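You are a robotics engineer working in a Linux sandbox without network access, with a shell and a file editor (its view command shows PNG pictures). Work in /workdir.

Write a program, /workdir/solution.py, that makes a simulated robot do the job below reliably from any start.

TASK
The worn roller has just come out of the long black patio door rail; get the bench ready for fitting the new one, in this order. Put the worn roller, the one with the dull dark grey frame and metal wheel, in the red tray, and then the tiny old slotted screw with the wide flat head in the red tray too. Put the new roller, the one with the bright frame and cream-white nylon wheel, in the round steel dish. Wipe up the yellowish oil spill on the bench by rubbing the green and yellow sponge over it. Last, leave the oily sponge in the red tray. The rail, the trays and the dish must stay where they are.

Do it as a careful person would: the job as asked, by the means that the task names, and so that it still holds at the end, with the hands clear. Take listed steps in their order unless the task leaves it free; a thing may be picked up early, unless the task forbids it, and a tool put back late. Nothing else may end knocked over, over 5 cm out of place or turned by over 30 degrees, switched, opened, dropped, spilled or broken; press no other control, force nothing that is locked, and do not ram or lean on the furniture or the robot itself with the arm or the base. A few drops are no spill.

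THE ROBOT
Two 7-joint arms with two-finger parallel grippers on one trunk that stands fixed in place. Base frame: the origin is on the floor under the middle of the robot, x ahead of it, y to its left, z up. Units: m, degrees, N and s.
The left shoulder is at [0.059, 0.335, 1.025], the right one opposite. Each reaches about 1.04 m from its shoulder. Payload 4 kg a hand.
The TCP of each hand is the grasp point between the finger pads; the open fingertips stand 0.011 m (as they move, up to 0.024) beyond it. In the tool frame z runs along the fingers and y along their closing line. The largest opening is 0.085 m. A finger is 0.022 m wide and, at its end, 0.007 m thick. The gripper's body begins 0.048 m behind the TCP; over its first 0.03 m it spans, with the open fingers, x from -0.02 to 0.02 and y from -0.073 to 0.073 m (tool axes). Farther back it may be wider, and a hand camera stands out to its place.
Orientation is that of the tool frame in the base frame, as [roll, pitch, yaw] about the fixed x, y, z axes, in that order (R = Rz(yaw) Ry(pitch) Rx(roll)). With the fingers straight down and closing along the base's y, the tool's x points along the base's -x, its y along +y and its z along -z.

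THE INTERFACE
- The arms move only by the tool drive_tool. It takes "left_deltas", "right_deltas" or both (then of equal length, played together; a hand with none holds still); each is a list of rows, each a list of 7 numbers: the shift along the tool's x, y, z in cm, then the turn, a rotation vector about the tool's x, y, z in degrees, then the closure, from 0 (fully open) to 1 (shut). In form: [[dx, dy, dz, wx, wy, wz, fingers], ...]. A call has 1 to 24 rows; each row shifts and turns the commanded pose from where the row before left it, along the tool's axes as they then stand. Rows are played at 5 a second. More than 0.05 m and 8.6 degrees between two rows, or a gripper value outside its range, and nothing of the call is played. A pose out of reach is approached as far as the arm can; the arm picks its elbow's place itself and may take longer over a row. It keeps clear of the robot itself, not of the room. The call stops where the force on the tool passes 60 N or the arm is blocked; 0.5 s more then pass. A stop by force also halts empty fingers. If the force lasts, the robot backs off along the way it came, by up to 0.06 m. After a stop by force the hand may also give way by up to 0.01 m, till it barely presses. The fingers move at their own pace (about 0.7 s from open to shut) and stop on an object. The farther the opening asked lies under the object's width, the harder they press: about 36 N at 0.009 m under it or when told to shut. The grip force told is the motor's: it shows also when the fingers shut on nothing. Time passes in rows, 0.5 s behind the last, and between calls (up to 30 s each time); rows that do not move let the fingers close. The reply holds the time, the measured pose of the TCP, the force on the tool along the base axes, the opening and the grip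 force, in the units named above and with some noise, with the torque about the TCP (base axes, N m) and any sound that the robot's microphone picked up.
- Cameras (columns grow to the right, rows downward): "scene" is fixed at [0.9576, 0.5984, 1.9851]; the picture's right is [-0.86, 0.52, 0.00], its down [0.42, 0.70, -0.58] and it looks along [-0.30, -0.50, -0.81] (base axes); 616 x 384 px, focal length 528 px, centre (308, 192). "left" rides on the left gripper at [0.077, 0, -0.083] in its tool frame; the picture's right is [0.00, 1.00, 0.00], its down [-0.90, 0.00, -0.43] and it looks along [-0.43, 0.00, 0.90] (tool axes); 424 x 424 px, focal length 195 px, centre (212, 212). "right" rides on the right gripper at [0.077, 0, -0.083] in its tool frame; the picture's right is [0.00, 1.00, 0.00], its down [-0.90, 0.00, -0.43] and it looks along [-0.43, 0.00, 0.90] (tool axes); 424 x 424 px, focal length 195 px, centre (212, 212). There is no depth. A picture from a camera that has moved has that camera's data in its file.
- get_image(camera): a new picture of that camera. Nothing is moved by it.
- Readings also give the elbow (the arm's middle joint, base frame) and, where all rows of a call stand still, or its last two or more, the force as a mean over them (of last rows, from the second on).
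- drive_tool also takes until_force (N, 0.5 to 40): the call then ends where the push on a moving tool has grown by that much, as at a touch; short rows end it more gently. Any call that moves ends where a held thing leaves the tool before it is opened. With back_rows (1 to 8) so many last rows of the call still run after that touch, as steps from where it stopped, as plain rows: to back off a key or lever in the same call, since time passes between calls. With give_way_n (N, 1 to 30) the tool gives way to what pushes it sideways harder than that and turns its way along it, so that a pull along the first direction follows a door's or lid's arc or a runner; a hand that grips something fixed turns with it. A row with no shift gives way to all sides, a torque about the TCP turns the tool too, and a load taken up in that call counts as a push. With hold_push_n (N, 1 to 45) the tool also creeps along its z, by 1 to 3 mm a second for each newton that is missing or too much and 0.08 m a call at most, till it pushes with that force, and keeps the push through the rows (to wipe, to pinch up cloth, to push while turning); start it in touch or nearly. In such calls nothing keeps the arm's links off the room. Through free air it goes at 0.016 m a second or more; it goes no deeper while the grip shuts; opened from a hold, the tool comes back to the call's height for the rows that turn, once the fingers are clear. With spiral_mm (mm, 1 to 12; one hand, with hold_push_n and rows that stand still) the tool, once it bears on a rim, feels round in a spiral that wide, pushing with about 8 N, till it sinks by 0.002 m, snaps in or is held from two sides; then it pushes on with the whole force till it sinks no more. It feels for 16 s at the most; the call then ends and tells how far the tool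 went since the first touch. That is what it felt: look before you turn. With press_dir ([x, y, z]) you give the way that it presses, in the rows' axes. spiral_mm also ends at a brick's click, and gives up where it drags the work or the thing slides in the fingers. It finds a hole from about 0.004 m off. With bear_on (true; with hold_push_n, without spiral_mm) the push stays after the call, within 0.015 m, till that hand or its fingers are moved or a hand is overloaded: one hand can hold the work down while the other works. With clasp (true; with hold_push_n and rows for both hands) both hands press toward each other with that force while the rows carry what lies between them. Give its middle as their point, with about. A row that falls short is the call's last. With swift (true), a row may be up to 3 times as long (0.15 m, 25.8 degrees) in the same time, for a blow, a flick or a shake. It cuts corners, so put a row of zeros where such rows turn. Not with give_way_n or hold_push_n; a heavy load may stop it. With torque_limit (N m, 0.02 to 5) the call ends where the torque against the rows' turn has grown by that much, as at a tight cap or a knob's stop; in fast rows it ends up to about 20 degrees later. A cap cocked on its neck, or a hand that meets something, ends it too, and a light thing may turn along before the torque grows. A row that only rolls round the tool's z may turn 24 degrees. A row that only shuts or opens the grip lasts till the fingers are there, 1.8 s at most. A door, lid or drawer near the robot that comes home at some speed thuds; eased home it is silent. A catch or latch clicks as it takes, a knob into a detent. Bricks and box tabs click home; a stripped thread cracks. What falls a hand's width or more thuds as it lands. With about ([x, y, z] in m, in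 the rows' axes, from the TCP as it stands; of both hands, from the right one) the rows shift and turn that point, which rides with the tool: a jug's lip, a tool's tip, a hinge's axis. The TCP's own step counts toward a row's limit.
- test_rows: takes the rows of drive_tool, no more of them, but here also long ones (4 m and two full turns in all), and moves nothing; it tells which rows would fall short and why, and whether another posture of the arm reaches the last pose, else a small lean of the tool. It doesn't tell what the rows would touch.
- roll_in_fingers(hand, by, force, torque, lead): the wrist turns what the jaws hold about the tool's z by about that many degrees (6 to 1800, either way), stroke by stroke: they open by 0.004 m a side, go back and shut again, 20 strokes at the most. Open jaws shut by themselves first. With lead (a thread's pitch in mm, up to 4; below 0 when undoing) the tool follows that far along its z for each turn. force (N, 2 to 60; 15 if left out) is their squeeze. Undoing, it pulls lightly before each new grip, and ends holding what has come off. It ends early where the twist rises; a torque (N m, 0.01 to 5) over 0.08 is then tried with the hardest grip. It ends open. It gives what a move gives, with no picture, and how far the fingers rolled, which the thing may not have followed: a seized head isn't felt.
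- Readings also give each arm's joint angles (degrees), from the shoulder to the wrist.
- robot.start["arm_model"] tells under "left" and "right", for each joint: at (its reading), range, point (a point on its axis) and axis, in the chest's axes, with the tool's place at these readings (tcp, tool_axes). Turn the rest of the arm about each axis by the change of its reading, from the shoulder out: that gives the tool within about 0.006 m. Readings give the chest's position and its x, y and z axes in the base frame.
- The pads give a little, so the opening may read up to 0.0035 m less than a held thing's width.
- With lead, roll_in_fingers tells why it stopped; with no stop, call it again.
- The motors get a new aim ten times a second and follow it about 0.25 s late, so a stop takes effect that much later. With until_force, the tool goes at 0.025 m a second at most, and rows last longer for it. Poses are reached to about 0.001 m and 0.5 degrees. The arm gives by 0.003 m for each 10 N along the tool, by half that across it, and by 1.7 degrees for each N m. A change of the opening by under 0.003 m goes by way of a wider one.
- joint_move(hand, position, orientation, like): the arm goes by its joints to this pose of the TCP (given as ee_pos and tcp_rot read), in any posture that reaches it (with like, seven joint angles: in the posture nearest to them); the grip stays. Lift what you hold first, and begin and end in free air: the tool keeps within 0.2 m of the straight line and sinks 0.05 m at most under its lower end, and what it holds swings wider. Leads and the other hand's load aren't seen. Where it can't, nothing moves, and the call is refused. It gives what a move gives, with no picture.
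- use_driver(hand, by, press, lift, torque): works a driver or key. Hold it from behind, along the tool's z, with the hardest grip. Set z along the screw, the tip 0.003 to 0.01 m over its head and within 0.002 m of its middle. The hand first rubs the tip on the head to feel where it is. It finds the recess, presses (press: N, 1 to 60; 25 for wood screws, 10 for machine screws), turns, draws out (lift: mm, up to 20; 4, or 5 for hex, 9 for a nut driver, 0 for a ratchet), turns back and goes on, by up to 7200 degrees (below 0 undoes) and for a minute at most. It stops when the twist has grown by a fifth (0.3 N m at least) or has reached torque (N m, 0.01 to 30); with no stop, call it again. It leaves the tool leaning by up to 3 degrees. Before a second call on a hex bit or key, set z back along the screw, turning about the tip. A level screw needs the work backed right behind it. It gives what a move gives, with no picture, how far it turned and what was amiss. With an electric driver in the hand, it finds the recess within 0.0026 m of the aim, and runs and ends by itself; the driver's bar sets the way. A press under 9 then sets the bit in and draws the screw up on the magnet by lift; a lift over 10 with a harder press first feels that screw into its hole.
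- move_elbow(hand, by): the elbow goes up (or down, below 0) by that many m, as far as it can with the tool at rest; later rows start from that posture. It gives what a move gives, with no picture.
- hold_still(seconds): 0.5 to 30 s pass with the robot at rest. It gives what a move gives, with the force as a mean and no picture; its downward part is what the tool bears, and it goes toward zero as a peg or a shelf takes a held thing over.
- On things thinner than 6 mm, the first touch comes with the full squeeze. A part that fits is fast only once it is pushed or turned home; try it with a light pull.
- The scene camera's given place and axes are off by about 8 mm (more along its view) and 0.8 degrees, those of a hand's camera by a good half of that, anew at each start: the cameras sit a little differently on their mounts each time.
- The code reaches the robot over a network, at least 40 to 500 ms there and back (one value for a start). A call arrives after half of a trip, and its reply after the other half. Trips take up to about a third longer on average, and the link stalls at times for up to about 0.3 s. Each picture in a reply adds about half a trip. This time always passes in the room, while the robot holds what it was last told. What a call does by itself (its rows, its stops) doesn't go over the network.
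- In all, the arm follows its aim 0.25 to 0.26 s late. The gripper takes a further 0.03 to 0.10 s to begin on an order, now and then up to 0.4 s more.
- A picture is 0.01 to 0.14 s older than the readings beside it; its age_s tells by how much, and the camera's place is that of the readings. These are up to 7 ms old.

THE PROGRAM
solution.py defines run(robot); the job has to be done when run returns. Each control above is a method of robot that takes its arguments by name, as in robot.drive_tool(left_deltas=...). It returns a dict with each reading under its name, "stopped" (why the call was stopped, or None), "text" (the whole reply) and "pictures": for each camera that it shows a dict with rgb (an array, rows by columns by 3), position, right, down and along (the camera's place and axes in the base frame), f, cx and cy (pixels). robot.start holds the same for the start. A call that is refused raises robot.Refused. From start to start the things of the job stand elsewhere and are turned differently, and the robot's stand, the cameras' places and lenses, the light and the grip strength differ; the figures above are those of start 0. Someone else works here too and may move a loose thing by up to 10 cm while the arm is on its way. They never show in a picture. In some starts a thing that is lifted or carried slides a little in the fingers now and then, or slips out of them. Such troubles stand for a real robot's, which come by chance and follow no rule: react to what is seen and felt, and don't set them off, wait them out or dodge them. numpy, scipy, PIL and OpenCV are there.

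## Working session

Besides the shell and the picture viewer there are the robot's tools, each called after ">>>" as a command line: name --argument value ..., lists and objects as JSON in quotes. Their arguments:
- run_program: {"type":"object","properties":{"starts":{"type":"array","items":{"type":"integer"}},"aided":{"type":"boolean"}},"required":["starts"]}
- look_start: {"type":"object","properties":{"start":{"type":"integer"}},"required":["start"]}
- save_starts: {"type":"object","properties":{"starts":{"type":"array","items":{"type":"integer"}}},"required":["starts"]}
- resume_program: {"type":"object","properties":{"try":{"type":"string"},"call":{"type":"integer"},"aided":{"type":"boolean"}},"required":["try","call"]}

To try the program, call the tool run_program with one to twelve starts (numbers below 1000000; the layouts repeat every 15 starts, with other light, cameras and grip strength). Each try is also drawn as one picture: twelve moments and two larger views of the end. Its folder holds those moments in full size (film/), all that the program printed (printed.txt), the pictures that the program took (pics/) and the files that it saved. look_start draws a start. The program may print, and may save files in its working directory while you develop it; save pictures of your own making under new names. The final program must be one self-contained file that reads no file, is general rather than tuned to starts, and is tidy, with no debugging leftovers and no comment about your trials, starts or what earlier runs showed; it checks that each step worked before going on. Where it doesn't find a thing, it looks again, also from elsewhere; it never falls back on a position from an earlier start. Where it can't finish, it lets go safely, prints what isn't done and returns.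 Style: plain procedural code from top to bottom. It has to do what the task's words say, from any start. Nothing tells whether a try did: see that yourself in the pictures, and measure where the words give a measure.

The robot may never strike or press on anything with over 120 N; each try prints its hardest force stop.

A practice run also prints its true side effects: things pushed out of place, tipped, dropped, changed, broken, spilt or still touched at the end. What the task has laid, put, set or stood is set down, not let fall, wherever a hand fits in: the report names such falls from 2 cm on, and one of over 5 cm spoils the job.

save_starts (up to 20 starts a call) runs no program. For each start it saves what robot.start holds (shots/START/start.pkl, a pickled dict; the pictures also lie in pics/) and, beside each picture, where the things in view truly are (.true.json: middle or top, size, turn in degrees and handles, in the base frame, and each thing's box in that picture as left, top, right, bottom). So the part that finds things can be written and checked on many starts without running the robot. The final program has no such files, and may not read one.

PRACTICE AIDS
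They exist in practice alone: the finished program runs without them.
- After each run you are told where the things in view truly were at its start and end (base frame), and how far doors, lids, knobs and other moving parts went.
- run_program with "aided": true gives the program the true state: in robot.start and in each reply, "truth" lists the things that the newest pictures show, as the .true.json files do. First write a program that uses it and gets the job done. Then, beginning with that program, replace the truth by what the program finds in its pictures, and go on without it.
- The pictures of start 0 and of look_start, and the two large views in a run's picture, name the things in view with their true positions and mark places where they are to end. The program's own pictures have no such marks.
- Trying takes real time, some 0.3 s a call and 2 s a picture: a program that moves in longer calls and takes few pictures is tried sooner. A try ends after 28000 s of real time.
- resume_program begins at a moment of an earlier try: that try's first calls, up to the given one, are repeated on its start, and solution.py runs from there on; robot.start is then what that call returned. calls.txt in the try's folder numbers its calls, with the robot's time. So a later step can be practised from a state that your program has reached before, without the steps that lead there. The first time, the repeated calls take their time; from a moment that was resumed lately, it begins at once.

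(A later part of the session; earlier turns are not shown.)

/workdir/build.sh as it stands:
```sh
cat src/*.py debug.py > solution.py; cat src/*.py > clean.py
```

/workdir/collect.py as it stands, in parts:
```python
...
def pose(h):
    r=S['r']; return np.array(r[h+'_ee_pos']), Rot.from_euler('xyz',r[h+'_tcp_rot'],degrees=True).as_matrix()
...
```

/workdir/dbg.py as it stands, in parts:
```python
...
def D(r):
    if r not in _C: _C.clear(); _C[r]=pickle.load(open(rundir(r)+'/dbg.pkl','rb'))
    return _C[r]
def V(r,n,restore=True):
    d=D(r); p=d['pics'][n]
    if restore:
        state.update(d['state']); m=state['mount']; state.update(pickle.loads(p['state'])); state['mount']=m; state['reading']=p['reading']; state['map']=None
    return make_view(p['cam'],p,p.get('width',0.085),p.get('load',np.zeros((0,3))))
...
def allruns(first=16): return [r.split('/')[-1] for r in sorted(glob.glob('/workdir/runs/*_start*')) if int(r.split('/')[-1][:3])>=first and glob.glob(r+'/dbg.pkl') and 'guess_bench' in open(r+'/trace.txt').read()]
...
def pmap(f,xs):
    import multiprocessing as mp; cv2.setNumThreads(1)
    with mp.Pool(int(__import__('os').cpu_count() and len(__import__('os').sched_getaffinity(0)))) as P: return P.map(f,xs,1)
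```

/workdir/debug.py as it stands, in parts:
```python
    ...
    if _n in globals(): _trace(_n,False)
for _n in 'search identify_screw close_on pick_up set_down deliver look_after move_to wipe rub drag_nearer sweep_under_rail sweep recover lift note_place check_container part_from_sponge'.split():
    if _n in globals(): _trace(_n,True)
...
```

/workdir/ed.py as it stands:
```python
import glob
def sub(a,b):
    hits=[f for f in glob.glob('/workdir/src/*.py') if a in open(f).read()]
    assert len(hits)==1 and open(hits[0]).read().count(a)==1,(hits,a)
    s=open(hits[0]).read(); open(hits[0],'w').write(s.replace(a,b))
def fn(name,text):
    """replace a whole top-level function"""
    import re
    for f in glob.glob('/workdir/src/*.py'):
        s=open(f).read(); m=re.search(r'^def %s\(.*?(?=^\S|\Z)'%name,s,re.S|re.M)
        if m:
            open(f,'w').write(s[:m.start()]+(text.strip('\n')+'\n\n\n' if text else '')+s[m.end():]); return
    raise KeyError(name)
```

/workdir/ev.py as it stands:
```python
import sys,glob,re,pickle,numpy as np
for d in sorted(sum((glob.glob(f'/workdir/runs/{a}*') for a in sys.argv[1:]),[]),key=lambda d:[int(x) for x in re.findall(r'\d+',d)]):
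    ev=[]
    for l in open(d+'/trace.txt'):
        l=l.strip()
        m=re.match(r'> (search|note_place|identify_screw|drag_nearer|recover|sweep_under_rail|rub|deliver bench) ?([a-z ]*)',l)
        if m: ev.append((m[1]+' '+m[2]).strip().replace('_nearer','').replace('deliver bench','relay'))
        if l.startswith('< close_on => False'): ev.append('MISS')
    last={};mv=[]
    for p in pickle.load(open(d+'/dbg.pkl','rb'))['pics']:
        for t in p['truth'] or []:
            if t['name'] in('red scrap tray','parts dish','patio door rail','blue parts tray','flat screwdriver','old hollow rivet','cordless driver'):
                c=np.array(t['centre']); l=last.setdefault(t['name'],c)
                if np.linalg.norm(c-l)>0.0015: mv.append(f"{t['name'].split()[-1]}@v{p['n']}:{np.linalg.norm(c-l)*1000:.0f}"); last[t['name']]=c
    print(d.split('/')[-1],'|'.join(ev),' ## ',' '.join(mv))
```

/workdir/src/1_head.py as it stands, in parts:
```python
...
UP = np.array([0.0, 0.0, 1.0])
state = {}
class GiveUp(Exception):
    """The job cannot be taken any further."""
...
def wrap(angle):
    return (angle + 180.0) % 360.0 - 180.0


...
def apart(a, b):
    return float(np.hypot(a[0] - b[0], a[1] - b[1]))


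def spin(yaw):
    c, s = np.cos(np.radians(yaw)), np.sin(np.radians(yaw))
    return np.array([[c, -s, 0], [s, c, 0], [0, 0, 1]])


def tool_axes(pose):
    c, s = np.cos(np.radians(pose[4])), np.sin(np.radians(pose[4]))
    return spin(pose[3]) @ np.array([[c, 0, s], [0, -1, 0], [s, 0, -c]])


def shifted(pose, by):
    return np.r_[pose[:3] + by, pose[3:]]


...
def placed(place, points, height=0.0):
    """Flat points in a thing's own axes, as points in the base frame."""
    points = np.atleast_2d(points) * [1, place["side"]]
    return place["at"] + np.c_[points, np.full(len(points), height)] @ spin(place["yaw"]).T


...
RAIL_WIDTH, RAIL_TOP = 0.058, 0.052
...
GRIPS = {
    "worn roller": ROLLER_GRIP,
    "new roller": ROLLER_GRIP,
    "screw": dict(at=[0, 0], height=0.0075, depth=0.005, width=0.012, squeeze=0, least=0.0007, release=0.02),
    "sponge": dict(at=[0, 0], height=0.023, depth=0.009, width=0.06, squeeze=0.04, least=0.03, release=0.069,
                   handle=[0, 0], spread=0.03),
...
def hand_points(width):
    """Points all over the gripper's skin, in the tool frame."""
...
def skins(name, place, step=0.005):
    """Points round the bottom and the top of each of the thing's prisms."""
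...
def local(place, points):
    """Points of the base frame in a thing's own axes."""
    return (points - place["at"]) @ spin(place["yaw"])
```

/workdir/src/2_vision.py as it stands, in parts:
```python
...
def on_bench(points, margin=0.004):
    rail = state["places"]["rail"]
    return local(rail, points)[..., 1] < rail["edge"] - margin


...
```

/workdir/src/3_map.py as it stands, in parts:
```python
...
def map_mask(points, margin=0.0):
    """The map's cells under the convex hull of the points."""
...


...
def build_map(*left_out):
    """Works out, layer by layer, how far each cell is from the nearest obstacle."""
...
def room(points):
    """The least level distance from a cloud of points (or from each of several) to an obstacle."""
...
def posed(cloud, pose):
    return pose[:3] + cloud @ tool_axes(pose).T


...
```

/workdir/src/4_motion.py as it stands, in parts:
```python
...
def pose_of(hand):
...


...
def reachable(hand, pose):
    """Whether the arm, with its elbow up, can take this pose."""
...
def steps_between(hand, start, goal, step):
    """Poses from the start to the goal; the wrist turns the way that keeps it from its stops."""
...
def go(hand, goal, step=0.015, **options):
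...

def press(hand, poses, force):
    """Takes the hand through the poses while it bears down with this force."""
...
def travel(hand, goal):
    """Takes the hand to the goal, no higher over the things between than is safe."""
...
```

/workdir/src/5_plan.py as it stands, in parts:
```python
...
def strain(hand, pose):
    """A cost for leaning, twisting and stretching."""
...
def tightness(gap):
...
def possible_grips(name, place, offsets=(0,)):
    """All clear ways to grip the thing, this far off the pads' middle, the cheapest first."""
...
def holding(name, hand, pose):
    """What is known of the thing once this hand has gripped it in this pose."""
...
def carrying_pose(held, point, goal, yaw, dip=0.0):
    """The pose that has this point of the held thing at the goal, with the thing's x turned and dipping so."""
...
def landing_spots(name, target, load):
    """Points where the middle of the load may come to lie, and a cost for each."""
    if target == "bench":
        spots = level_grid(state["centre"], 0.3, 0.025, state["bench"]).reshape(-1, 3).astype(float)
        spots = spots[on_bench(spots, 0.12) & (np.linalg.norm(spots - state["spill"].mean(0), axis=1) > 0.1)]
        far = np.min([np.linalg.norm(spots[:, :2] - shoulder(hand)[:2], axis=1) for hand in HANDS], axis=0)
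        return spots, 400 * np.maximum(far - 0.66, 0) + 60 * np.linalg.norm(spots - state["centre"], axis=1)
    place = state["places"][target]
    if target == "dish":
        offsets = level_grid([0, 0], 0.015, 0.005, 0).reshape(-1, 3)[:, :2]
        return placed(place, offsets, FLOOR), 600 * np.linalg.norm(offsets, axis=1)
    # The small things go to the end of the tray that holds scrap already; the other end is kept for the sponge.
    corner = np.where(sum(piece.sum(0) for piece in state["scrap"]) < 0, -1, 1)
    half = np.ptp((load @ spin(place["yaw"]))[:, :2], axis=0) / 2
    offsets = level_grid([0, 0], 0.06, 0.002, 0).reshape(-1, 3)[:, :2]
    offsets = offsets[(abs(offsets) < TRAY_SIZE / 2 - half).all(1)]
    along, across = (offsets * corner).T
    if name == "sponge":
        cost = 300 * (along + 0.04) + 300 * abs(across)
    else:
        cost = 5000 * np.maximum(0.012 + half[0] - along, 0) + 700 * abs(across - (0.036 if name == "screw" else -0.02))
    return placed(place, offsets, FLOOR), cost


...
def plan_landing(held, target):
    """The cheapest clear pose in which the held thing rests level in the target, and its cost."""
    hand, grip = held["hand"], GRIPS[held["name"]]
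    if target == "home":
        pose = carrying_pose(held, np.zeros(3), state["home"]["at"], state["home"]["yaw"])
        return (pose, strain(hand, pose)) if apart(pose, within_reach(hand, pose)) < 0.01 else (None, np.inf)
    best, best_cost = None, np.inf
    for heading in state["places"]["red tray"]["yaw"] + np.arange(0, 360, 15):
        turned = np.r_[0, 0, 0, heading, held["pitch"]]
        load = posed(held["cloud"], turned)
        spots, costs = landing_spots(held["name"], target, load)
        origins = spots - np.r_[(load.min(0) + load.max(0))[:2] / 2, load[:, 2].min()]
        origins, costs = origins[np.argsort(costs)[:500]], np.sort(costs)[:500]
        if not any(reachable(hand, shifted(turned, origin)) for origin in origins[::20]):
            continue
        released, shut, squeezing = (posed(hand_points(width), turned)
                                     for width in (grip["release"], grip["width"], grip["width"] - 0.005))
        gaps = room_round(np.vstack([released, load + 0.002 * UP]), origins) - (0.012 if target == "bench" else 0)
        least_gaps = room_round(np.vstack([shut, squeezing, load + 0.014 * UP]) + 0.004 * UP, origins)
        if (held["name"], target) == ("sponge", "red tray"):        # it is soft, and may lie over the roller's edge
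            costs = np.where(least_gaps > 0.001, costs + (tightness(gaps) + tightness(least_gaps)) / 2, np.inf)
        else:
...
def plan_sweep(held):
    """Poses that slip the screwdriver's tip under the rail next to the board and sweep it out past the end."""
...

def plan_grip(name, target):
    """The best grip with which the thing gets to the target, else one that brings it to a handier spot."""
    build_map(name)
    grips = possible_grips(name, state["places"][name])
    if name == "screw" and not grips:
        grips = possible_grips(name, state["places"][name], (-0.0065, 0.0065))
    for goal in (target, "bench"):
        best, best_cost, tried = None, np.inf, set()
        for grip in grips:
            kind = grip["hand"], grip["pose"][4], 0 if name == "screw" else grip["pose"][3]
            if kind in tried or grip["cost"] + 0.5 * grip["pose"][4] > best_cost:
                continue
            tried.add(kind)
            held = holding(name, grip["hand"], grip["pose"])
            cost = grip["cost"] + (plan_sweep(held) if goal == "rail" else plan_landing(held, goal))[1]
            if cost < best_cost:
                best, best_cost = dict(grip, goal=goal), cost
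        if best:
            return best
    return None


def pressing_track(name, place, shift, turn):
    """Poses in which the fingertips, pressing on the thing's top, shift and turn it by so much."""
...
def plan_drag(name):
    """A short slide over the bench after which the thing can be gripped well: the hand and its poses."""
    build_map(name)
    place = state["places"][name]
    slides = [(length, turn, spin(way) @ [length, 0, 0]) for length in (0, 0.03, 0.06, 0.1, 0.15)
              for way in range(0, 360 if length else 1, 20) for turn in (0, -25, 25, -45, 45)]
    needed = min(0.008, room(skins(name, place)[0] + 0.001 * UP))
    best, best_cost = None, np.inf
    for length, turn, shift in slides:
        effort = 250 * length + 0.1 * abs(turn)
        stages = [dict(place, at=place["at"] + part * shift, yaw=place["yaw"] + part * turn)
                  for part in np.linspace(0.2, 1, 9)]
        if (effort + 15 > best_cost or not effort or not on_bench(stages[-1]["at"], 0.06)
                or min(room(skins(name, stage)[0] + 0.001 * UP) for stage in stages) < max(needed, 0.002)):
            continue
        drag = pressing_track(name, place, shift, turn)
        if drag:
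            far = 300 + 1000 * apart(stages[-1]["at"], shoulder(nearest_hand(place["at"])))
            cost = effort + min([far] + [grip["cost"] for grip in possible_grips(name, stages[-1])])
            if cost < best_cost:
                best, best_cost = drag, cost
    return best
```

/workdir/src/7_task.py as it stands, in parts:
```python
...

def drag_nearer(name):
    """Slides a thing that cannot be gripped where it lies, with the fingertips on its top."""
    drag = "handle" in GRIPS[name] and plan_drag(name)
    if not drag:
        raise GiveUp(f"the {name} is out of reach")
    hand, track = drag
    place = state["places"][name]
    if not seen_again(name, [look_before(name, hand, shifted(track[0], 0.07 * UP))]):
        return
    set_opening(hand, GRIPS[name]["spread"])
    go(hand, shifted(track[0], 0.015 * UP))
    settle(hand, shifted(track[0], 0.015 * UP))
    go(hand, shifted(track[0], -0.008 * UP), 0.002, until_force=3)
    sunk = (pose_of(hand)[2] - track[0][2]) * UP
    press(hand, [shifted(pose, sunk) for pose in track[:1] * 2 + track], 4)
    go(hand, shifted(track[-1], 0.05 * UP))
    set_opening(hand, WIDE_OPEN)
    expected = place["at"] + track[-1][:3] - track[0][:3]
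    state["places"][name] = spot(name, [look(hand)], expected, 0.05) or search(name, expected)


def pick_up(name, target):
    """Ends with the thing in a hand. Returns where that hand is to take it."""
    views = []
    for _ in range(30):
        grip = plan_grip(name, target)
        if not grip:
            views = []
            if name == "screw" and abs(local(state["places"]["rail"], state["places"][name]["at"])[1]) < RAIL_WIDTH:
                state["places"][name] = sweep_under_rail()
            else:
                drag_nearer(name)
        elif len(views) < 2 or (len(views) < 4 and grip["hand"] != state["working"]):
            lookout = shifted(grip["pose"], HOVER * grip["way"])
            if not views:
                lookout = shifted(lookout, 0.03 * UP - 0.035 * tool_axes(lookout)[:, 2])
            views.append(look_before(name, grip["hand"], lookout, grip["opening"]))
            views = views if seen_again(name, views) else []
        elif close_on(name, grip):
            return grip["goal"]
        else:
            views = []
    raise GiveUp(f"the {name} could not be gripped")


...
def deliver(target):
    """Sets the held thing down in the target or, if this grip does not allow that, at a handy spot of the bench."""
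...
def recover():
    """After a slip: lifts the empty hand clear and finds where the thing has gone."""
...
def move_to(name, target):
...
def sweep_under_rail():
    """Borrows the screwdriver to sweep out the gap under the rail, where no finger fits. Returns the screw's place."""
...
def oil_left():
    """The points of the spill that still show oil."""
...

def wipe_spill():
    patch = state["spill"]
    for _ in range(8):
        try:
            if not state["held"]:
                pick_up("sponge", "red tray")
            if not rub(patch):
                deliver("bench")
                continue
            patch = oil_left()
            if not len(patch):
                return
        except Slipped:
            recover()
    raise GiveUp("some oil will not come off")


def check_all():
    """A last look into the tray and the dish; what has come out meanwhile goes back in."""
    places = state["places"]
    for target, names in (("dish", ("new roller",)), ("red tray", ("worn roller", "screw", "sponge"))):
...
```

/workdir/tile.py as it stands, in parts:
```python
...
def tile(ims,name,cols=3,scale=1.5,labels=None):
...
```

View /workdir/v/o1.png

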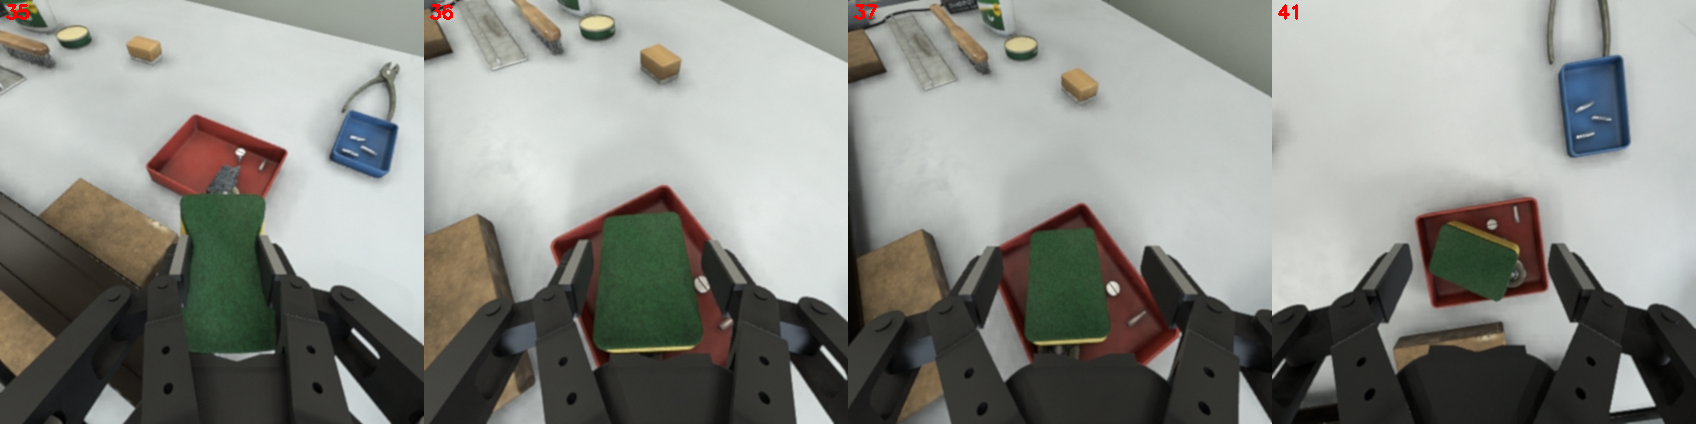

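View /workdir/runs/036_start158744/film.png

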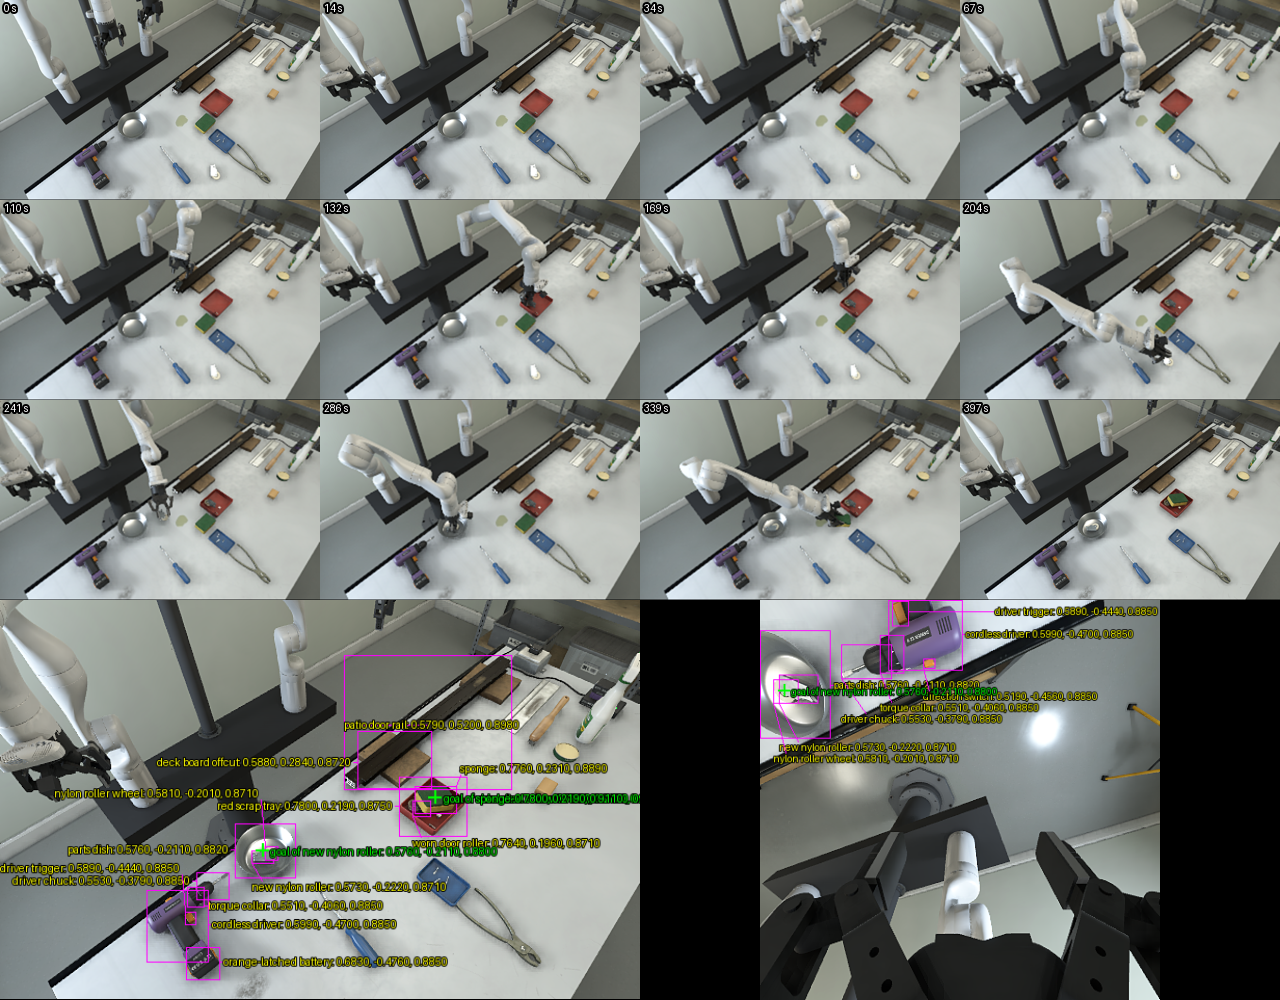

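```bash
cd /workdir; grep -l plan_grip t*.py; for f in $(grep -l plan_grip t*.py); do echo "== $f"; head -c 500 $f; done
```

```text
(no output)
```

```bash
cd /workdir; cat > t21.py <<'E'
from dbg import *
seen={}
for r in allruns(24):
    k=int(r.split('start')[1])%15
    if k in seen or r[:3] in('029','030','036'): continue
    d=D(r)
    T={}
    for p in d['pics'][:12][::-1]:
        for t in p['truth'] or []: T[t['name']]=t
    if 'red scrap tray' not in T: continue
    tr=T['red scrap tray']; R=spin(tr['yaw']+90); o=np.array(tr['centre'])
    f=lambda p: np.round(((np.array(p)-o)@R)[:2]+[0.73,0.22],3)
    seen[k]=(r,f([0,0,0]),-(tr['yaw']+90),[(f(T[n]['centre']),T[n].get('yaw') and round(T[n]['yaw']-tr['yaw']-90)) if n in T else None for n in('old slotted screw','new nylon roller','parts dish','sponge','flat screwdriver')], round(pickle.loads(d['pics'][11]['state'])['places']['sponge']['yaw']-tr['yaw']-90)%180)
for k in sorted(seen): print(k,*seen[k][:3],*[f'{x[0]}{x[1]}' if x else None for x in seen[k][3]],seen[k][4])
E
python t21.py
```

```text
0 026_start120 [0. 0.] -0.0 [ 0.737 -0.081]-77 [ 0.809 -0.09 ]63 [ 0.526 -0.133]87 [0.77 0.07]None [ 0.801 -0.195]173 90
1 026_start121 [-0.05  0.  ] -45.0 [0.647 0.244]-200 [ 0.973 -0.064]-63 [ 0.518 -0.184]-224 [0.77 0.07]None [ 0.801 -0.194]-187 89
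2 026_start122 [0.   0.05] -0.0 [0.643 0.185]-140 [ 0.732 -0.083]-56 [ 0.51  -0.193]-167 [ 0.847 -0.092]None [ 0.801 -0.195]173 118
3 026_start123 [0.   0.05] -0.0 [0.562 0.066]0.0 [ 0.592 -0.12 ]-60 [ 0.58  -0.288]-19 [0.77 0.07]None [ 0.801 -0.195]173 90
4 026_start124 [0.05 0.05] -0.0 [ 0.502 -0.126]-177 [ 0.977 -0.029]150 [ 0.545 -0.239]102 [ 0.776 -0.058]None [ 0.801 -0.195]173 90
5 026_start125 [0.   0.05] -0.0 [ 0.511 -0.087]152 [ 0.874 -0.115]-8 [ 0.585 -0.273]-93 [ 0.623 -0.107]None [ 0.801 -0.195]173 11
6 026_start126 [0.05 0.  ] -0.0 [0.504 0.097]40 [ 0.789 -0.071]-140 [ 0.538 -0.228]-139 [0.89  0.222]None [ 0.801 -0.195]173 159
7 026_start127 [0.   0.05] -0.0 [0.545 0.089]61 [ 0.82  -0.032]26 [ 0.572 -0.218]-66 [0.909 0.245]None [ 0.801 -0.195]173 106
8 027_start128 [ 0.   -0.05] -0.0 [ 0.492 -0.083]-114 [ 0.803 -0.347]128 [ 0.552 -0.233]133 [0.77 0.07]None [ 0.801 -0.195]173 87
9 027_start129 [0. 0.] -0.0 [0.484 0.103]-33 [ 0.745 -0.342]75 [ 0.575 -0.204]33 [ 0.881 -0.054]None [ 0.801 -0.195]173 154
10 027_start130 [-0.05  0.05] -0.0 [ 0.536 -0.099]-101 [ 0.772 -0.054]-160 [ 0.534 -0.213]-164 [ 0.882 -0.029]None [ 0.801 -0.195]173 0
11 027_start131 [0.05 0.05] -0.0 [ 0.627 -0.076]-169 [ 0.842 -0.27 ]-15 [ 0.508 -0.167]-169 [ 0.789 -0.071]None [ 0.801 -0.195]173 97
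12 027_start132 [-0.05  0.  ] -0.0 [ 0.654 -0.109]-78 [ 0.754 -0.078]127 [ 0.562 -0.236]175 [0.77 0.07]None [ 0.801 -0.195]173 90
13 027_start133 [0.05 0.05] -0.0 None [ 0.816 -0.054]102 [ 0.532 -0.207]-159 [0.88  0.213]None [ 0.801 -0.195]173 177
14 027_start134 [-0.05  0.  ] -0.0 [0.467 0.036]93 [ 0.943 -0.087]128 [ 0.526 -0.211]-73 [0.77 0.07]None [ 0.801 -0.195]173 90
```

```bash
cd /workdir
cat > kin.py <<'E'
from dbg import *
import copy
V('032_start150',11); BASE={k:v for k,v in state.items()}
BASE['places']=copy.deepcopy(pickle.loads(D('032_start150')['pics'][11]['state'])['places'])
BASE['clutter']=BASE['clutter'].copy()
EV=[]
def setpose(hand,pose):
    state['reading'][hand+'_ee_pos']=list(pose[:3]); state['reading'][hand+'_tcp_rot']=list(Rotation.from_matrix(tool_axes(pose)).as_euler('xyz',degrees=True))
def _drive(hand,poses,**o):
    if poses: setpose(hand,poses[-1])
    return False
def _close(name,grip):
    state['working']=grip['hand']; setpose(grip['hand'],grip['pose'])
    state['held']=holding(name,grip['hand'],grip['pose']); state['places'].pop(name); EV.append(f"{name[:4]}:{grip['hand'][0]}{grip['pose'][4]:.0f}>{grip['goal'][:3]}"); return True
def _set(pose):
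    h=state['held']; setpose(h['hand'],pose); state['held']=None
    state['places'][h['name']]=dict(at=posed(h['foot'],pose),yaw=pose[3]+h['turn'],side=h['side'],score=.5)
def _drag(name):
    d='handle' in GRIPS[name] and plan_drag(name)
    if not d: raise GiveUp(name+' out of reach')
    hand,tr=d; p=state['places'][name]; f=(p['at']-tr[0][:3])@tool_axes(tr[0])
    state['places'][name]=dict(p,at=posed(f,tr[-1]),yaw=p['yaw']+tr[-1][3]-tr[0][3]); state['working']=hand; setpose(hand,tr[-1]); EV.append('drag '+name[:4])
def _lb(name,hand,pose,opening=0): state['working']=hand; setpose(hand,pose)
def _sweep():
    state.setdefault('home',state['places']['screwdriver']); state['places'].pop('screw',None); state['sweeps']+=1
    if state['sweeps']>3: raise GiveUp('sweeps')
    ok=False
    for _ in range(3):
        goal=pick_up('screwdriver','rail'); build_map()
        if goal=='rail' and plan_sweep(state['held'])[0]: ok=True; break
        deliver('bench')
    move_to('screwdriver','home')
    if not ok: raise GiveUp('no sweep')
    return dict(at=placed(state['places']['rail'],[-0.055,0])[0],yaw=0,side=1,score=0)
for k,v in dict(drive=_drive,close_on=_close,set_down=_set,drag_nearer=_drag,look_before=_lb,seen_again=lambda *a:True,look_after=lambda n:None,check_container=lambda n:None,oil_left=lambda:[],sweep_under_rail=_sweep).items(): setattr(clean,k,v)
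def layout(seed):
    rng=np.random.default_rng(seed); state.clear(); state.update(copy.deepcopy(BASE)); state.update(held=None,working=None,sweeps=0); state.pop('home',None)
    P=state['places']; old={n:P.pop(n,None) for n in('screw','new roller','dish','sponge')}
    for n in('new roller','dish','sponge'): state['clutter'][map_mask(skins(n,old[n])[0],0.02)&(state['clutter']>0.001)]=0
    rot=rng.choice([0,0,0,0,0,0,-45,45]) if ROT else 0; off=rng.choice([-0.05,0,0.05],2)
    state['reading']['chest position']=[*off,1.025]; state['reading']['chest axes']=spin(rot).T.tolist()
    for n,c,r,m in(('dish',[.55,-.22],.09,.003),('sponge',[.77,.07],.25,.008),('new roller',[.78,-.12],.25,.008),('screw',[.6,0],.25,.008)):
        build_map()
        while True:
            at=np.r_[c,state['bench']]+spin(rng.uniform(0,360))@[r*rng.uniform()**.5,0,0]
            p=dict(at=at,yaw=rng.uniform(-180,180),side=1,score=.5)
            if n=='sponge' and rng.uniform()<.15: p=old[n]
            sk=skins(n,p)[0]; sk=np.vstack([sk,(sk+at)/2,at[None]])+0.0005*UP
            if room(sk)>m and on_bench(sk,0.03).all(): break
        P[n]=p
    return f"{seed} rot{rot} off{off} "+' '.join(f"{n[:4]}{np.round(P[n]['at'][:2],3)}{P[n]['yaw']:.0f}" for n in old)
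def one(seed):
    s=layout(seed); EV.clear(); t=time.time()
    try:
        move_to('worn roller','red tray'); move_to('screw','red tray'); move_to('new roller','dish'); wipe_spill(); move_to('sponge','red tray'); r='ok'
    except GiveUp as e: r='FAIL '+str(e)
    out=f"{r} | {s} | {' '.join(EV[:14])} | {time.time()-t:.0f}s"
    open('kin.log','a').write(out+'\n'); return out
ROT=1
if __name__=='__main__':
    pmap(one,range(int(sys.argv[1]),int(sys.argv[2])))
E
rm -f kin.log; timeout 570 python kin.py 0 60; grep -c . kin.log; grep FAIL kin.log; grep -v FAIL kin.log | cut -d'|' -f3,4 | head -20
```

```text
33
 worn:l0>red scre:l0>red new :l0>dis spon:l12>red | 24s
 worn:l4>red scre:l40>red new :r4>dis spon:l44>red | 28s
 worn:l0>red scre:l0>red new :l32>dis spon:l8>red | 39s
 worn:l0>red scre:l0>red new :l0>dis spon:l0>red | 36s
 worn:l0>red scre:l20>red new :r0>dis spon:l48>red | 32s
 worn:l0>red scre:l30>red new :r12>dis spon:l0>red | 33s
 worn:l0>red scre:l10>red new :r36>dis spon:r44>red | 27s
 worn:r0>red scre:r0>red new :r0>dis spon:r0>red | 52s
 worn:l8>red scre:l20>red new :l44>dis drag spon spon:l48>red | 30s
 worn:l0>red scre:l10>red new :r16>dis drag spon spon:r40>red | 30s
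 worn:l12>red scre:l0>red new :l12>dis spon:l0>red | 31s
 worn:l12>red scre:l20>red drag new  new :r12>dis drag spon spon:r52>red | 23s
 worn:l12>red scre:l50>red new :r0>dis drag spon spon:r52>red | 25s
 worn:l0>red scre:l10>red new :r44>dis spon:l8>red | 36s
 worn:r0>red scre:r0>red new :r0>dis spon:r8>red | 44s
 worn:l4>red scre:l10>red new :r0>dis spon:r48>red | 28s
 worn:r0>red scre:r0>red drag new  new :r0>dis spon:r0>red | 42s
 worn:l0>red scre:l20>red new :l4>dis spon:l0>red | 39s
 worn:r0>red scre:r0>red new :r0>dis spon:r4>red | 42s
 worn:l0>red scre:l10>red new :r0>dis spon:l40>red | 31s
```

```bash
cd /workdir; export OMP_NUM_THREADS=1 OPENBLAS_NUM_THREADS=1; timeout 3400 python kin.py 33 260 >kin.err 2>&1; grep -c . kin.log; grep FAIL kin.log; tail -5 kin.err
```

```text
Still running in the background as job /tmp/bash_jobs.1000/cefe65a7989d (pid 8852).
```

```bash
cd /workdir; sleep 570; grep -c . kin.log; grep FAIL kin.log
```

```text
124
FAIL new roller out of reach | 44 rot0 off[-0.05  0.05] scre[ 0.49  -0.017]-115 new [ 1.004 -0.209]78 dish[ 0.573 -0.248]-58 spon[ 0.684 -0.106]164 | worn:l12>red scre:l20>red | 22s
FAIL sponge out of reach | 65 rot0 off[-0.05  0.  ] scre[ 0.726 -0.082]20 new [ 0.903 -0.275]-6 dish[ 0.556 -0.213]-67 spon[1.01  0.109]-1 | worn:l8>red scre:l30>red new :r32>dis | 26s
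FAIL new roller out of reach | 75 rot0 off[-0.05 -0.05] scre[0.792 0.124]-116 new [ 1.018 -0.126]-89 dish[ 0.557 -0.228]-31 spon[ 0.656 -0.128]174 | worn:l8>red scre:l30>red | 33s
```

```bash
cd /workdir; grep -c . kin.log; grep FAIL kin.log; grep -c drag kin.log; grep -c '>ben' kin.log; grep -c '>rai' kin.log; grep -e 'drag.*drag.*drag' -e '>ben.*>ben' kin.log | grep -v FAIL | cut -d'|' -f2,3; python - <<'E'
import re,collections
c=collections.Counter()
for l in open('/workdir/kin.log'):
    for m in re.finditer(r'(worn|scre|new |spon):[lr](\d+)',l):
        if int(m[2])>=48: c[m[1],m[2]]+=1
print(sorted(c.items()))
E
```

```text
207
FAIL new roller out of reach | 44 rot0 off[-0.05  0.05] scre[ 0.49  -0.017]-115 new [ 1.004 -0.209]78 dish[ 0.573 -0.248]-58 spon[ 0.684 -0.106]164 | worn:l12>red scre:l20>red | 22s
FAIL sponge out of reach | 65 rot0 off[-0.05  0.  ] scre[ 0.726 -0.082]20 new [ 0.903 -0.275]-6 dish[ 0.556 -0.213]-67 spon[1.01  0.109]-1 | worn:l8>red scre:l30>red new :r32>dis | 26s
FAIL new roller out of reach | 75 rot0 off[-0.05 -0.05] scre[0.792 0.124]-116 new [ 1.018 -0.126]-89 dish[ 0.557 -0.228]-31 spon[ 0.656 -0.128]174 | worn:l8>red scre:l30>red | 33s
FAIL screw out of reach | 130 rot0 off[0. 0.] scre[0.81  0.051]-7 new [ 0.818 -0.276]-94 dish[ 0.61  -0.237]-8 spon[0.775 0.004]-70 | worn:l0>red | 19s
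FAIL sponge out of reach | 142 rot0 off[-0.05  0.  ] scre[0.558 0.172]85 new [ 0.795 -0.064]95 dish[ 0.586 -0.243]-89 spon[ 0.982 -0.012]73 | worn:l8>red scre:r32>ben scre:r8>ben scre:r0>rai scre:r32>hom scre:l20>red drag new  new :l40>dis | 45s
FAIL sponge out of reach | 164 rot0 off[-0.05 -0.05] scre[0.49  0.103]-44 new [ 0.551 -0.035]-58 dish[ 0.614 -0.234]-169 spon[1.001 0.07 ]57 | worn:l8>red scre:l20>red new :r0>dis | 27s
FAIL new roller out of reach | 172 rot0 off[-0.05  0.05] scre[ 0.715 -0.111]-150 new [ 1.015 -0.152]63 dish[ 0.594 -0.15 ]-175 spon[0.965 0.193]128 | worn:l12>red scre:l50>red | 22s
FAIL the screwdriver did not get to its place | 177 rot0 off[0. 0.] scre[0.515 0.19 ]170 new [ 0.893 -0.031]175 dish[ 0.589 -0.15 ]147 spon[0.886 0.233]-173 | worn:l0>red scre:r24>ben scre:l0>rai scre:l0>ben scre:l0>ben scre:l0>ben scre:l0>ben scre:l0>ben scre:l0>ben | 96s
FAIL screw out of reach | 184 rot0 off[-0.05 -0.05] scre[0.82 0.11]-8 new [ 0.791 -0.3  ]79 dish[ 0.606 -0.272]109 spon[0.77 0.07]90 | worn:l8>red | 18s
FAIL new roller out of reach | 188 rot0 off[-0.05  0.05] scre[0.488 0.008]-69 new [0.98  0.023]-91 dish[ 0.587 -0.28 ]81 spon[ 0.73  -0.097]161 | worn:l12>red scre:l20>red | 19s
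FAIL new roller out of reach | 195 rot0 off[-0.05 -0.05] scre[0.555 0.047]-133 new [ 0.977 -0.144]107 dish[ 0.56  -0.268]38 spon[ 0.584 -0.066]50 | worn:l8>red scre:l20>red | 32s
FAIL some oil will not come off | 193 rot0 off[0.   0.05] scre[0.638 0.2  ]-105 new [ 0.996 -0.226]-170 dish[ 0.586 -0.229]133 spon[0.553 0.014]114 | worn:l4>red scre:l10>red new :r48>dis spon:l4>red spon:l4>red spon:l4>red spon:l4>red spon:l4>red spon:l4>red spon:l4>red spon:l4>red | 111s
67
14
6
 83 rot0 off[-0.05  0.  ] scre[0.563 0.117]-104 new [ 0.729 -0.296]-94 dish[ 0.601 -0.263]165 spon[0.77 0.07]90 | worn:l8>red scre:r32>ben scre:r8>ben scre:r0>rai scre:r32>hom scre:l20>red drag new  new :r8>dis drag spon spon:l40>red 
[(('new ', '48'), 9), (('new ', '52'), 4), (('new ', '56'), 1), (('new ', '60'), 3), (('scre', '50'), 8), (('scre', '60'), 1), (('spon', '48'), 10), (('spon', '52'), 25), (('spon', '56'), 1), (('spon', '60'), 1)]
```

```bash
cd /workdir; cat > t22.py <<'E'
from kin import *
import kin
def mapimg():
    build_map(); m=(state['map'][1:26]==0).sum(0); im=cv2.cvtColor((255-np.minimum(m*8+40*(m>0),255)).astype(np.uint8),cv2.COLOR_GRAY2RGB)
    return im[80:-100,130:-30].transpose(1,0,2)[::-1,::-1].copy()
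ims=[]
layout(177); ims.append(mapimg())
os=clean.set_down
def s(p):
    n=state['held']['name']; os(p); print(n,state['places'][n]); 
    if n=='screwdriver' and len(ims)<3: ims.append(mapimg())
    if len(ims)==3:
        build_map(n)
        for g in possible_grips(n,state['places'][n]): print(g['hand'],g['pose'][3:],round(g['cost']),plan_landing(holding(n,g['hand'],g['pose']),'home')[1],end='; ')
        raise GiveUp
clean.set_down=s
try: move_to('screw','red tray')
except GiveUp: pass
for k in (44,195,188,130,184): layout(k); ims.append(mapimg())
tile(ims,'o1',4,0.9,[177,1,2,44,195,188,130,184])
E
python t22.py
```

```text
screwdriver {'at': array([0.5983, 0.0791, 0.8597]), 'yaw': np.float64(195.0260596122481), 'side': 1, 'score': 0.5}
screwdriver {'at': array([0.574 , 0.0369, 0.8597]), 'yaw': np.float64(375.0260596122481), 'side': 1, 'score': 0.5}
left [375.0261   0.    ] 3 inf; left [375.0261   4.    ] 5 inf; left [375.0261   8.    ] 7 inf; right [375.0261   0.    ] 9 inf; left [375.0261  12.    ] 9 inf; right [375.0261   4.    ] 11 inf; left [375.0261  16.    ] 11 inf; right [375.0261   8.    ] 13 inf; left [375.0261  20.    ] 13 inf; right [375.0261  12.    ] 15 inf; left [375.0261  24.    ] 15 inf; right [375.0261  16.    ] 17 inf; left [375.0261  28.    ] 17 inf; right [375.0261  20.    ] 19 inf; left [375.0261  32.    ] 19 inf; right [375.0261  24.    ] 21 inf; left [375.0261  36.    ] 21 inf; right [375.0261  28.    ] 23 inf; left [375.0261  40.    ] 23 inf; right [375.0261  32.    ] 25 inf; left [375.0261  44.    ] 25 inf; right [375.0261  36.    ] 27 inf; left [375.0261  48.    ] 27 inf; left [555.0261   0.    ] 28 inf; right [375.0261  40.    ] 29 inf; left [375.0261  52.    ] 29 inf; left [555.0261   4.    ] 30 inf; right [375.0261  44.    ] 31 inf; left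 [375.0261  56.    ] 31 inf; left [555.0261   8.    ] 32 inf; right [375.0261  48.    ] 33 inf; left [375.0261  60.    ] 33 inf; left [555.0261  12.    ] 34 inf; right [375.0261  52.    ] 35 inf; right [555.0261   0.    ] 36 inf; left [555.0261  16.    ] 36 inf; right [375.0261  56.    ] 37 inf; left [555.0261  20.    ] 38 inf; right [375.0261  60.    ] 39 inf; left [555.0261  24.    ] 43 inf; left [555.0261  28.    ] 45 inf; left [555.0261  32.    ] 53 inf; 
```

View /workdir/v/o1.png

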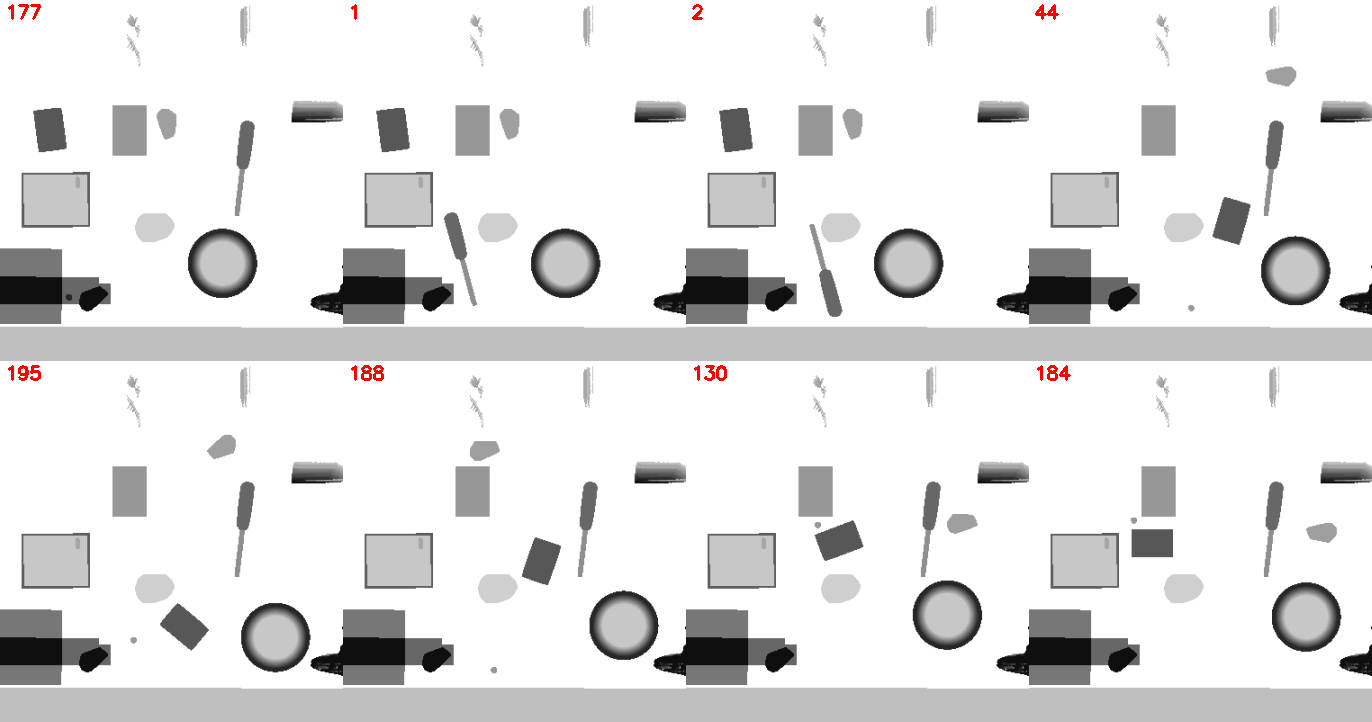

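```bash
cd /workdir; python - <<'E'
from ed import *
# rub planning
fn('rub','''
def rub(hand, poses):
    """Sets the held sponge on the bench and rubs it through the poses."""
    travel(hand, shifted(poses[0], 0.02 * UP))
    go(hand, shifted(poses[0], -0.008 * UP), 0.003, until_force=4)
    sunk = (pose_of(hand)[2] - poses[0][2]) * UP
    track = [pose for start, end in zip(poses, poses[1:]) for pose in steps_between(hand, start, end, 0.012)]
    press(hand, [shifted(pose, sunk) for pose in track], 6)
    go(hand, shifted(pose_of(hand), 0.05 * UP))
''')
fn('wipe_spill','''
def wipe_spill():
    state["oil"] = state["spill"]
    for _ in range(8):
        try:
            if not state["held"]:
                pick_up("sponge", "oil")
            build_map()
            poses = plan_rub(state["held"])
            if not poses:
                deliver("bench")
                continue
            rub(state["held"]["hand"], poses)
            state["oil"] = oil_left()
            if not len(state["oil"]):
                return
        except Slipped:
            recover()
    raise GiveUp("some oil will not come off")
''')
sub('''def plan_grip(name, target):''','''def plan_rub(held):
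    """Poses that take the held sponge to and fro over the oil, coming from its end."""
    hand = held["hand"]
    fingers = np.vstack([hand_points(GRIPS["sponge"]["squeeze"]), held["cloud"]])
    (x, y), size, yaw = cv2.minAreaRect(state["oil"][:, :2].astype(np.float32))
    strokes = np.array([[1.3, 0], [-1, 0], [-1, 1], [1, 1], [1, -1], [-1, -1], [-1, 0], [1, 0], [-1, 0], [0, 0]])
    best, best_cost = None, np.inf
    for scale, end, heading in product((1, 0.7, 0.4), (0, 180), range(0, 360, 15)):
        area = dict(at=np.array([x, y, state["bench"]]), yaw=yaw + 90 * (size[1] > size[0]) + end, side=1)
        corners = placed(area, strokes * scale * [max(size) / 2 + 0.012, min(size) / 3])
        poses = [carrying_pose(held, np.zeros(3), corner, heading) for corner in corners]
        if all(reachable(hand, pose) for pose in poses):
            gap = min(room(posed(fingers, pose) + 0.003 * UP) for pose in poses)
            cost = max(strain(hand, pose) for pose in poses) + 3 * tightness(gap - 0.005) - 60 * scale
            if cost < best_cost:
                best, best_cost = poses, cost
    return best


def errand_cost(held, target):
    """What it costs to do with the held thing what is to be done at the target."""
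    if target == "rail":
        return plan_sweep(held)[1]
    if target == "oil":
        return plan_landing(held, "red tray")[1] if plan_rub(held) else np.inf
    return plan_landing(held, target)[1]


def plan_grip(name, target):''')
sub('''            held = holding(name, grip["hand"], grip["pose"])
            cost = grip["cost"] + (plan_sweep(held) if goal == "rail" else plan_landing(held, goal))[1]
''','''            cost = grip["cost"] + errand_cost(holding(name, grip["hand"], grip["pose"]), goal)
''')
sub('''        spots, costs = landing_spots(held["name"], target, load)
''','''        spots, costs = landing_spots(held["name"], target, load)
        if held["name"] == "screwdriver":
            costs = costs + abs(wrap(heading + held["turn"] - state["home"]["yaw"]))
''')
sub('''        return spots, 400 * np.maximum(far - 0.66, 0) + 60 * np.linalg.norm(spots - state["centre"], axis=1)
''','''        cost = 400 * np.maximum(far - 0.66, 0) + 60 * np.linalg.norm(spots - state["centre"], axis=1)
        for other in set(GRIPS) & set(state["places"]) - {name, "screwdriver"}:
            cost += 400 * np.maximum(0.15 - np.linalg.norm(spots - state["places"][other]["at"], axis=1), 0)
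        return spots, cost
''')
sub('''def drag_nearer(name):
    """Slides a thing that cannot be gripped where it lies, with the fingertips on its top."""
    drag = "handle" in GRIPS[name] and plan_drag(name)
    if not drag:
        raise GiveUp(f"the {name} is out of reach")
    hand, track = drag
''','''def drag(name, hand, track):
    """Slides the thing along the track, with the fingertips on its top."""
''')
sub('''def pick_up(name, target):''','''def make_grippable(name):
    """Sweeps out, slides along or makes room round a thing that cannot be gripped as it lies."""
    places = state["places"]
    slide = "handle" in GRIPS[name] and plan_drag(name)
    if slide:
        drag(name, *slide)
    elif name == "screw" and abs(local(places["rail"], places[name]["at"])[1]) < RAIL_WIDTH:
        places[name] = sweep_under_rail()
    elif name != "sponge" and apart(places["sponge"]["at"], places[name]["at"]) < 0.13:
        deliver(pick_up("sponge", "bench"))
    else:
        raise GiveUp(f"the {name} is out of reach")


def pick_up(name, target):''')
sub('''            if name == "screw" and abs(local(state["places"]["rail"], state["places"][name]["at"])[1]) < RAIL_WIDTH:
                state["places"][name] = sweep_under_rail()
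            else:
                drag_nearer(name)
''','''            make_grippable(name)
''')
sub('''        drag = pressing_track(name, place, shift, turn)
        if drag:''','''        pressing = pressing_track(name, place, shift, turn)
        if pressing:''')
sub('best, best_cost = drag, cost','best, best_cost = pressing, cost')
E
sed -i 's/ rub drag_nearer / rub drag make_grippable /' debug.py; cat ev.py | grep -n drag; sed -i 's/drag_nearer/drag/g' ev.py
python - <<'E'
s=open('/workdir/kin.py').read()
s=s.replace('''def _drag(name):
    d='handle' in GRIPS[name] and plan_drag(name)
    if not d: raise GiveUp(name+' out of reach')
    hand,tr=d; p''','''def _drag(name,hand,tr):
    p''').replace('drag_nearer=','drag=').replace("pmap(one,range(int(sys.argv[1]),int(sys.argv[2])))","pmap(one,eval(sys.argv[1]))")
open('/workdir/kin.py','w').write(s)
E
sh build.sh; mv kin.log kin0.log; export OMP_NUM_THREADS=1 OPENBLAS_NUM_THREADS=1; timeout 570 python kin.py "[177,193,130,184,83]+[$(grep -v FAIL kin0.log | grep '>ben' | cut -d'|' -f2 | awk '$1!=83{printf $1","}')]"; cut -d'|' -f1,3,4 kin.log
```

```text
6:        m=re.match(r'> (search|note_place|identify_screw|drag_nearer|recover|sweep_under_rail|rub|deliver bench) ?([a-z ]*)',l)
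ok | worn:l4>red scre:l10>red new :r48>dis spon:l8>oil | 42s
ok | worn:l0>red scre:r24>ben scre:l0>rai scre:r24>hom scre:l10>red new :l44>dis spon:l32>oil | 54s
ok | worn:l0>red spon:l32>ben scre:l40>red drag new  new :r20>dis spon:l8>oil | 43s
ok | worn:l8>red drag spon spon:l20>ben scre:l40>red drag new  new :r20>dis spon:l12>oil | 42s
ok | worn:l8>red scre:l40>red drag new  new :l52>ben new :l28>dis spon:l12>oil | 44s
ok | worn:l8>red scre:r32>ben scre:r8>ben scre:r0>rai scre:r32>hom scre:l20>red drag new  new :r8>dis drag spon spon:l40>oil | 62s
ok | worn:l0>red scre:r10>ben scre:l10>red new :r4>dis spon:l44>oil | 37s
ok | worn:l0>red scre:l10>red drag new  new :r56>ben new :r0>dis spon:l4>oil | 44s
ok | worn:l8>red scre:l20>red drag new  new :r60>ben new :r0>dis spon:l12>oil | 45s
ok | worn:l4>red scre:l40>red new :r56>ben new :r0>dis drag spon spon:l8>oil | 61s
ok | worn:l0>red scre:l0>red new :l60>ben new :r0>dis spon:l32>oil | 40s
ok | worn:l8>red scre:l40>red new :r48>ben new :r4>dis drag spon spon:l20>oil | 43s
ok | worn:l4>red scre:r10>ben scre:l20>red new :l24>dis drag spon spon:l48>oil | 44s
ok | worn:l0>red scre:l10>red new :l60>ben new :r0>dis spon:l36>oil | 45s
ok | worn:l4>red scre:l10>red drag new  new :r52>ben new :r0>dis drag spon spon:l28>oil | 60s
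ok | worn:l0>red scre:r16>ben scre:r4>rai scre:r16>hom scre:l0>red drag new  new :r40>dis spon:l32>oil | 67s
```

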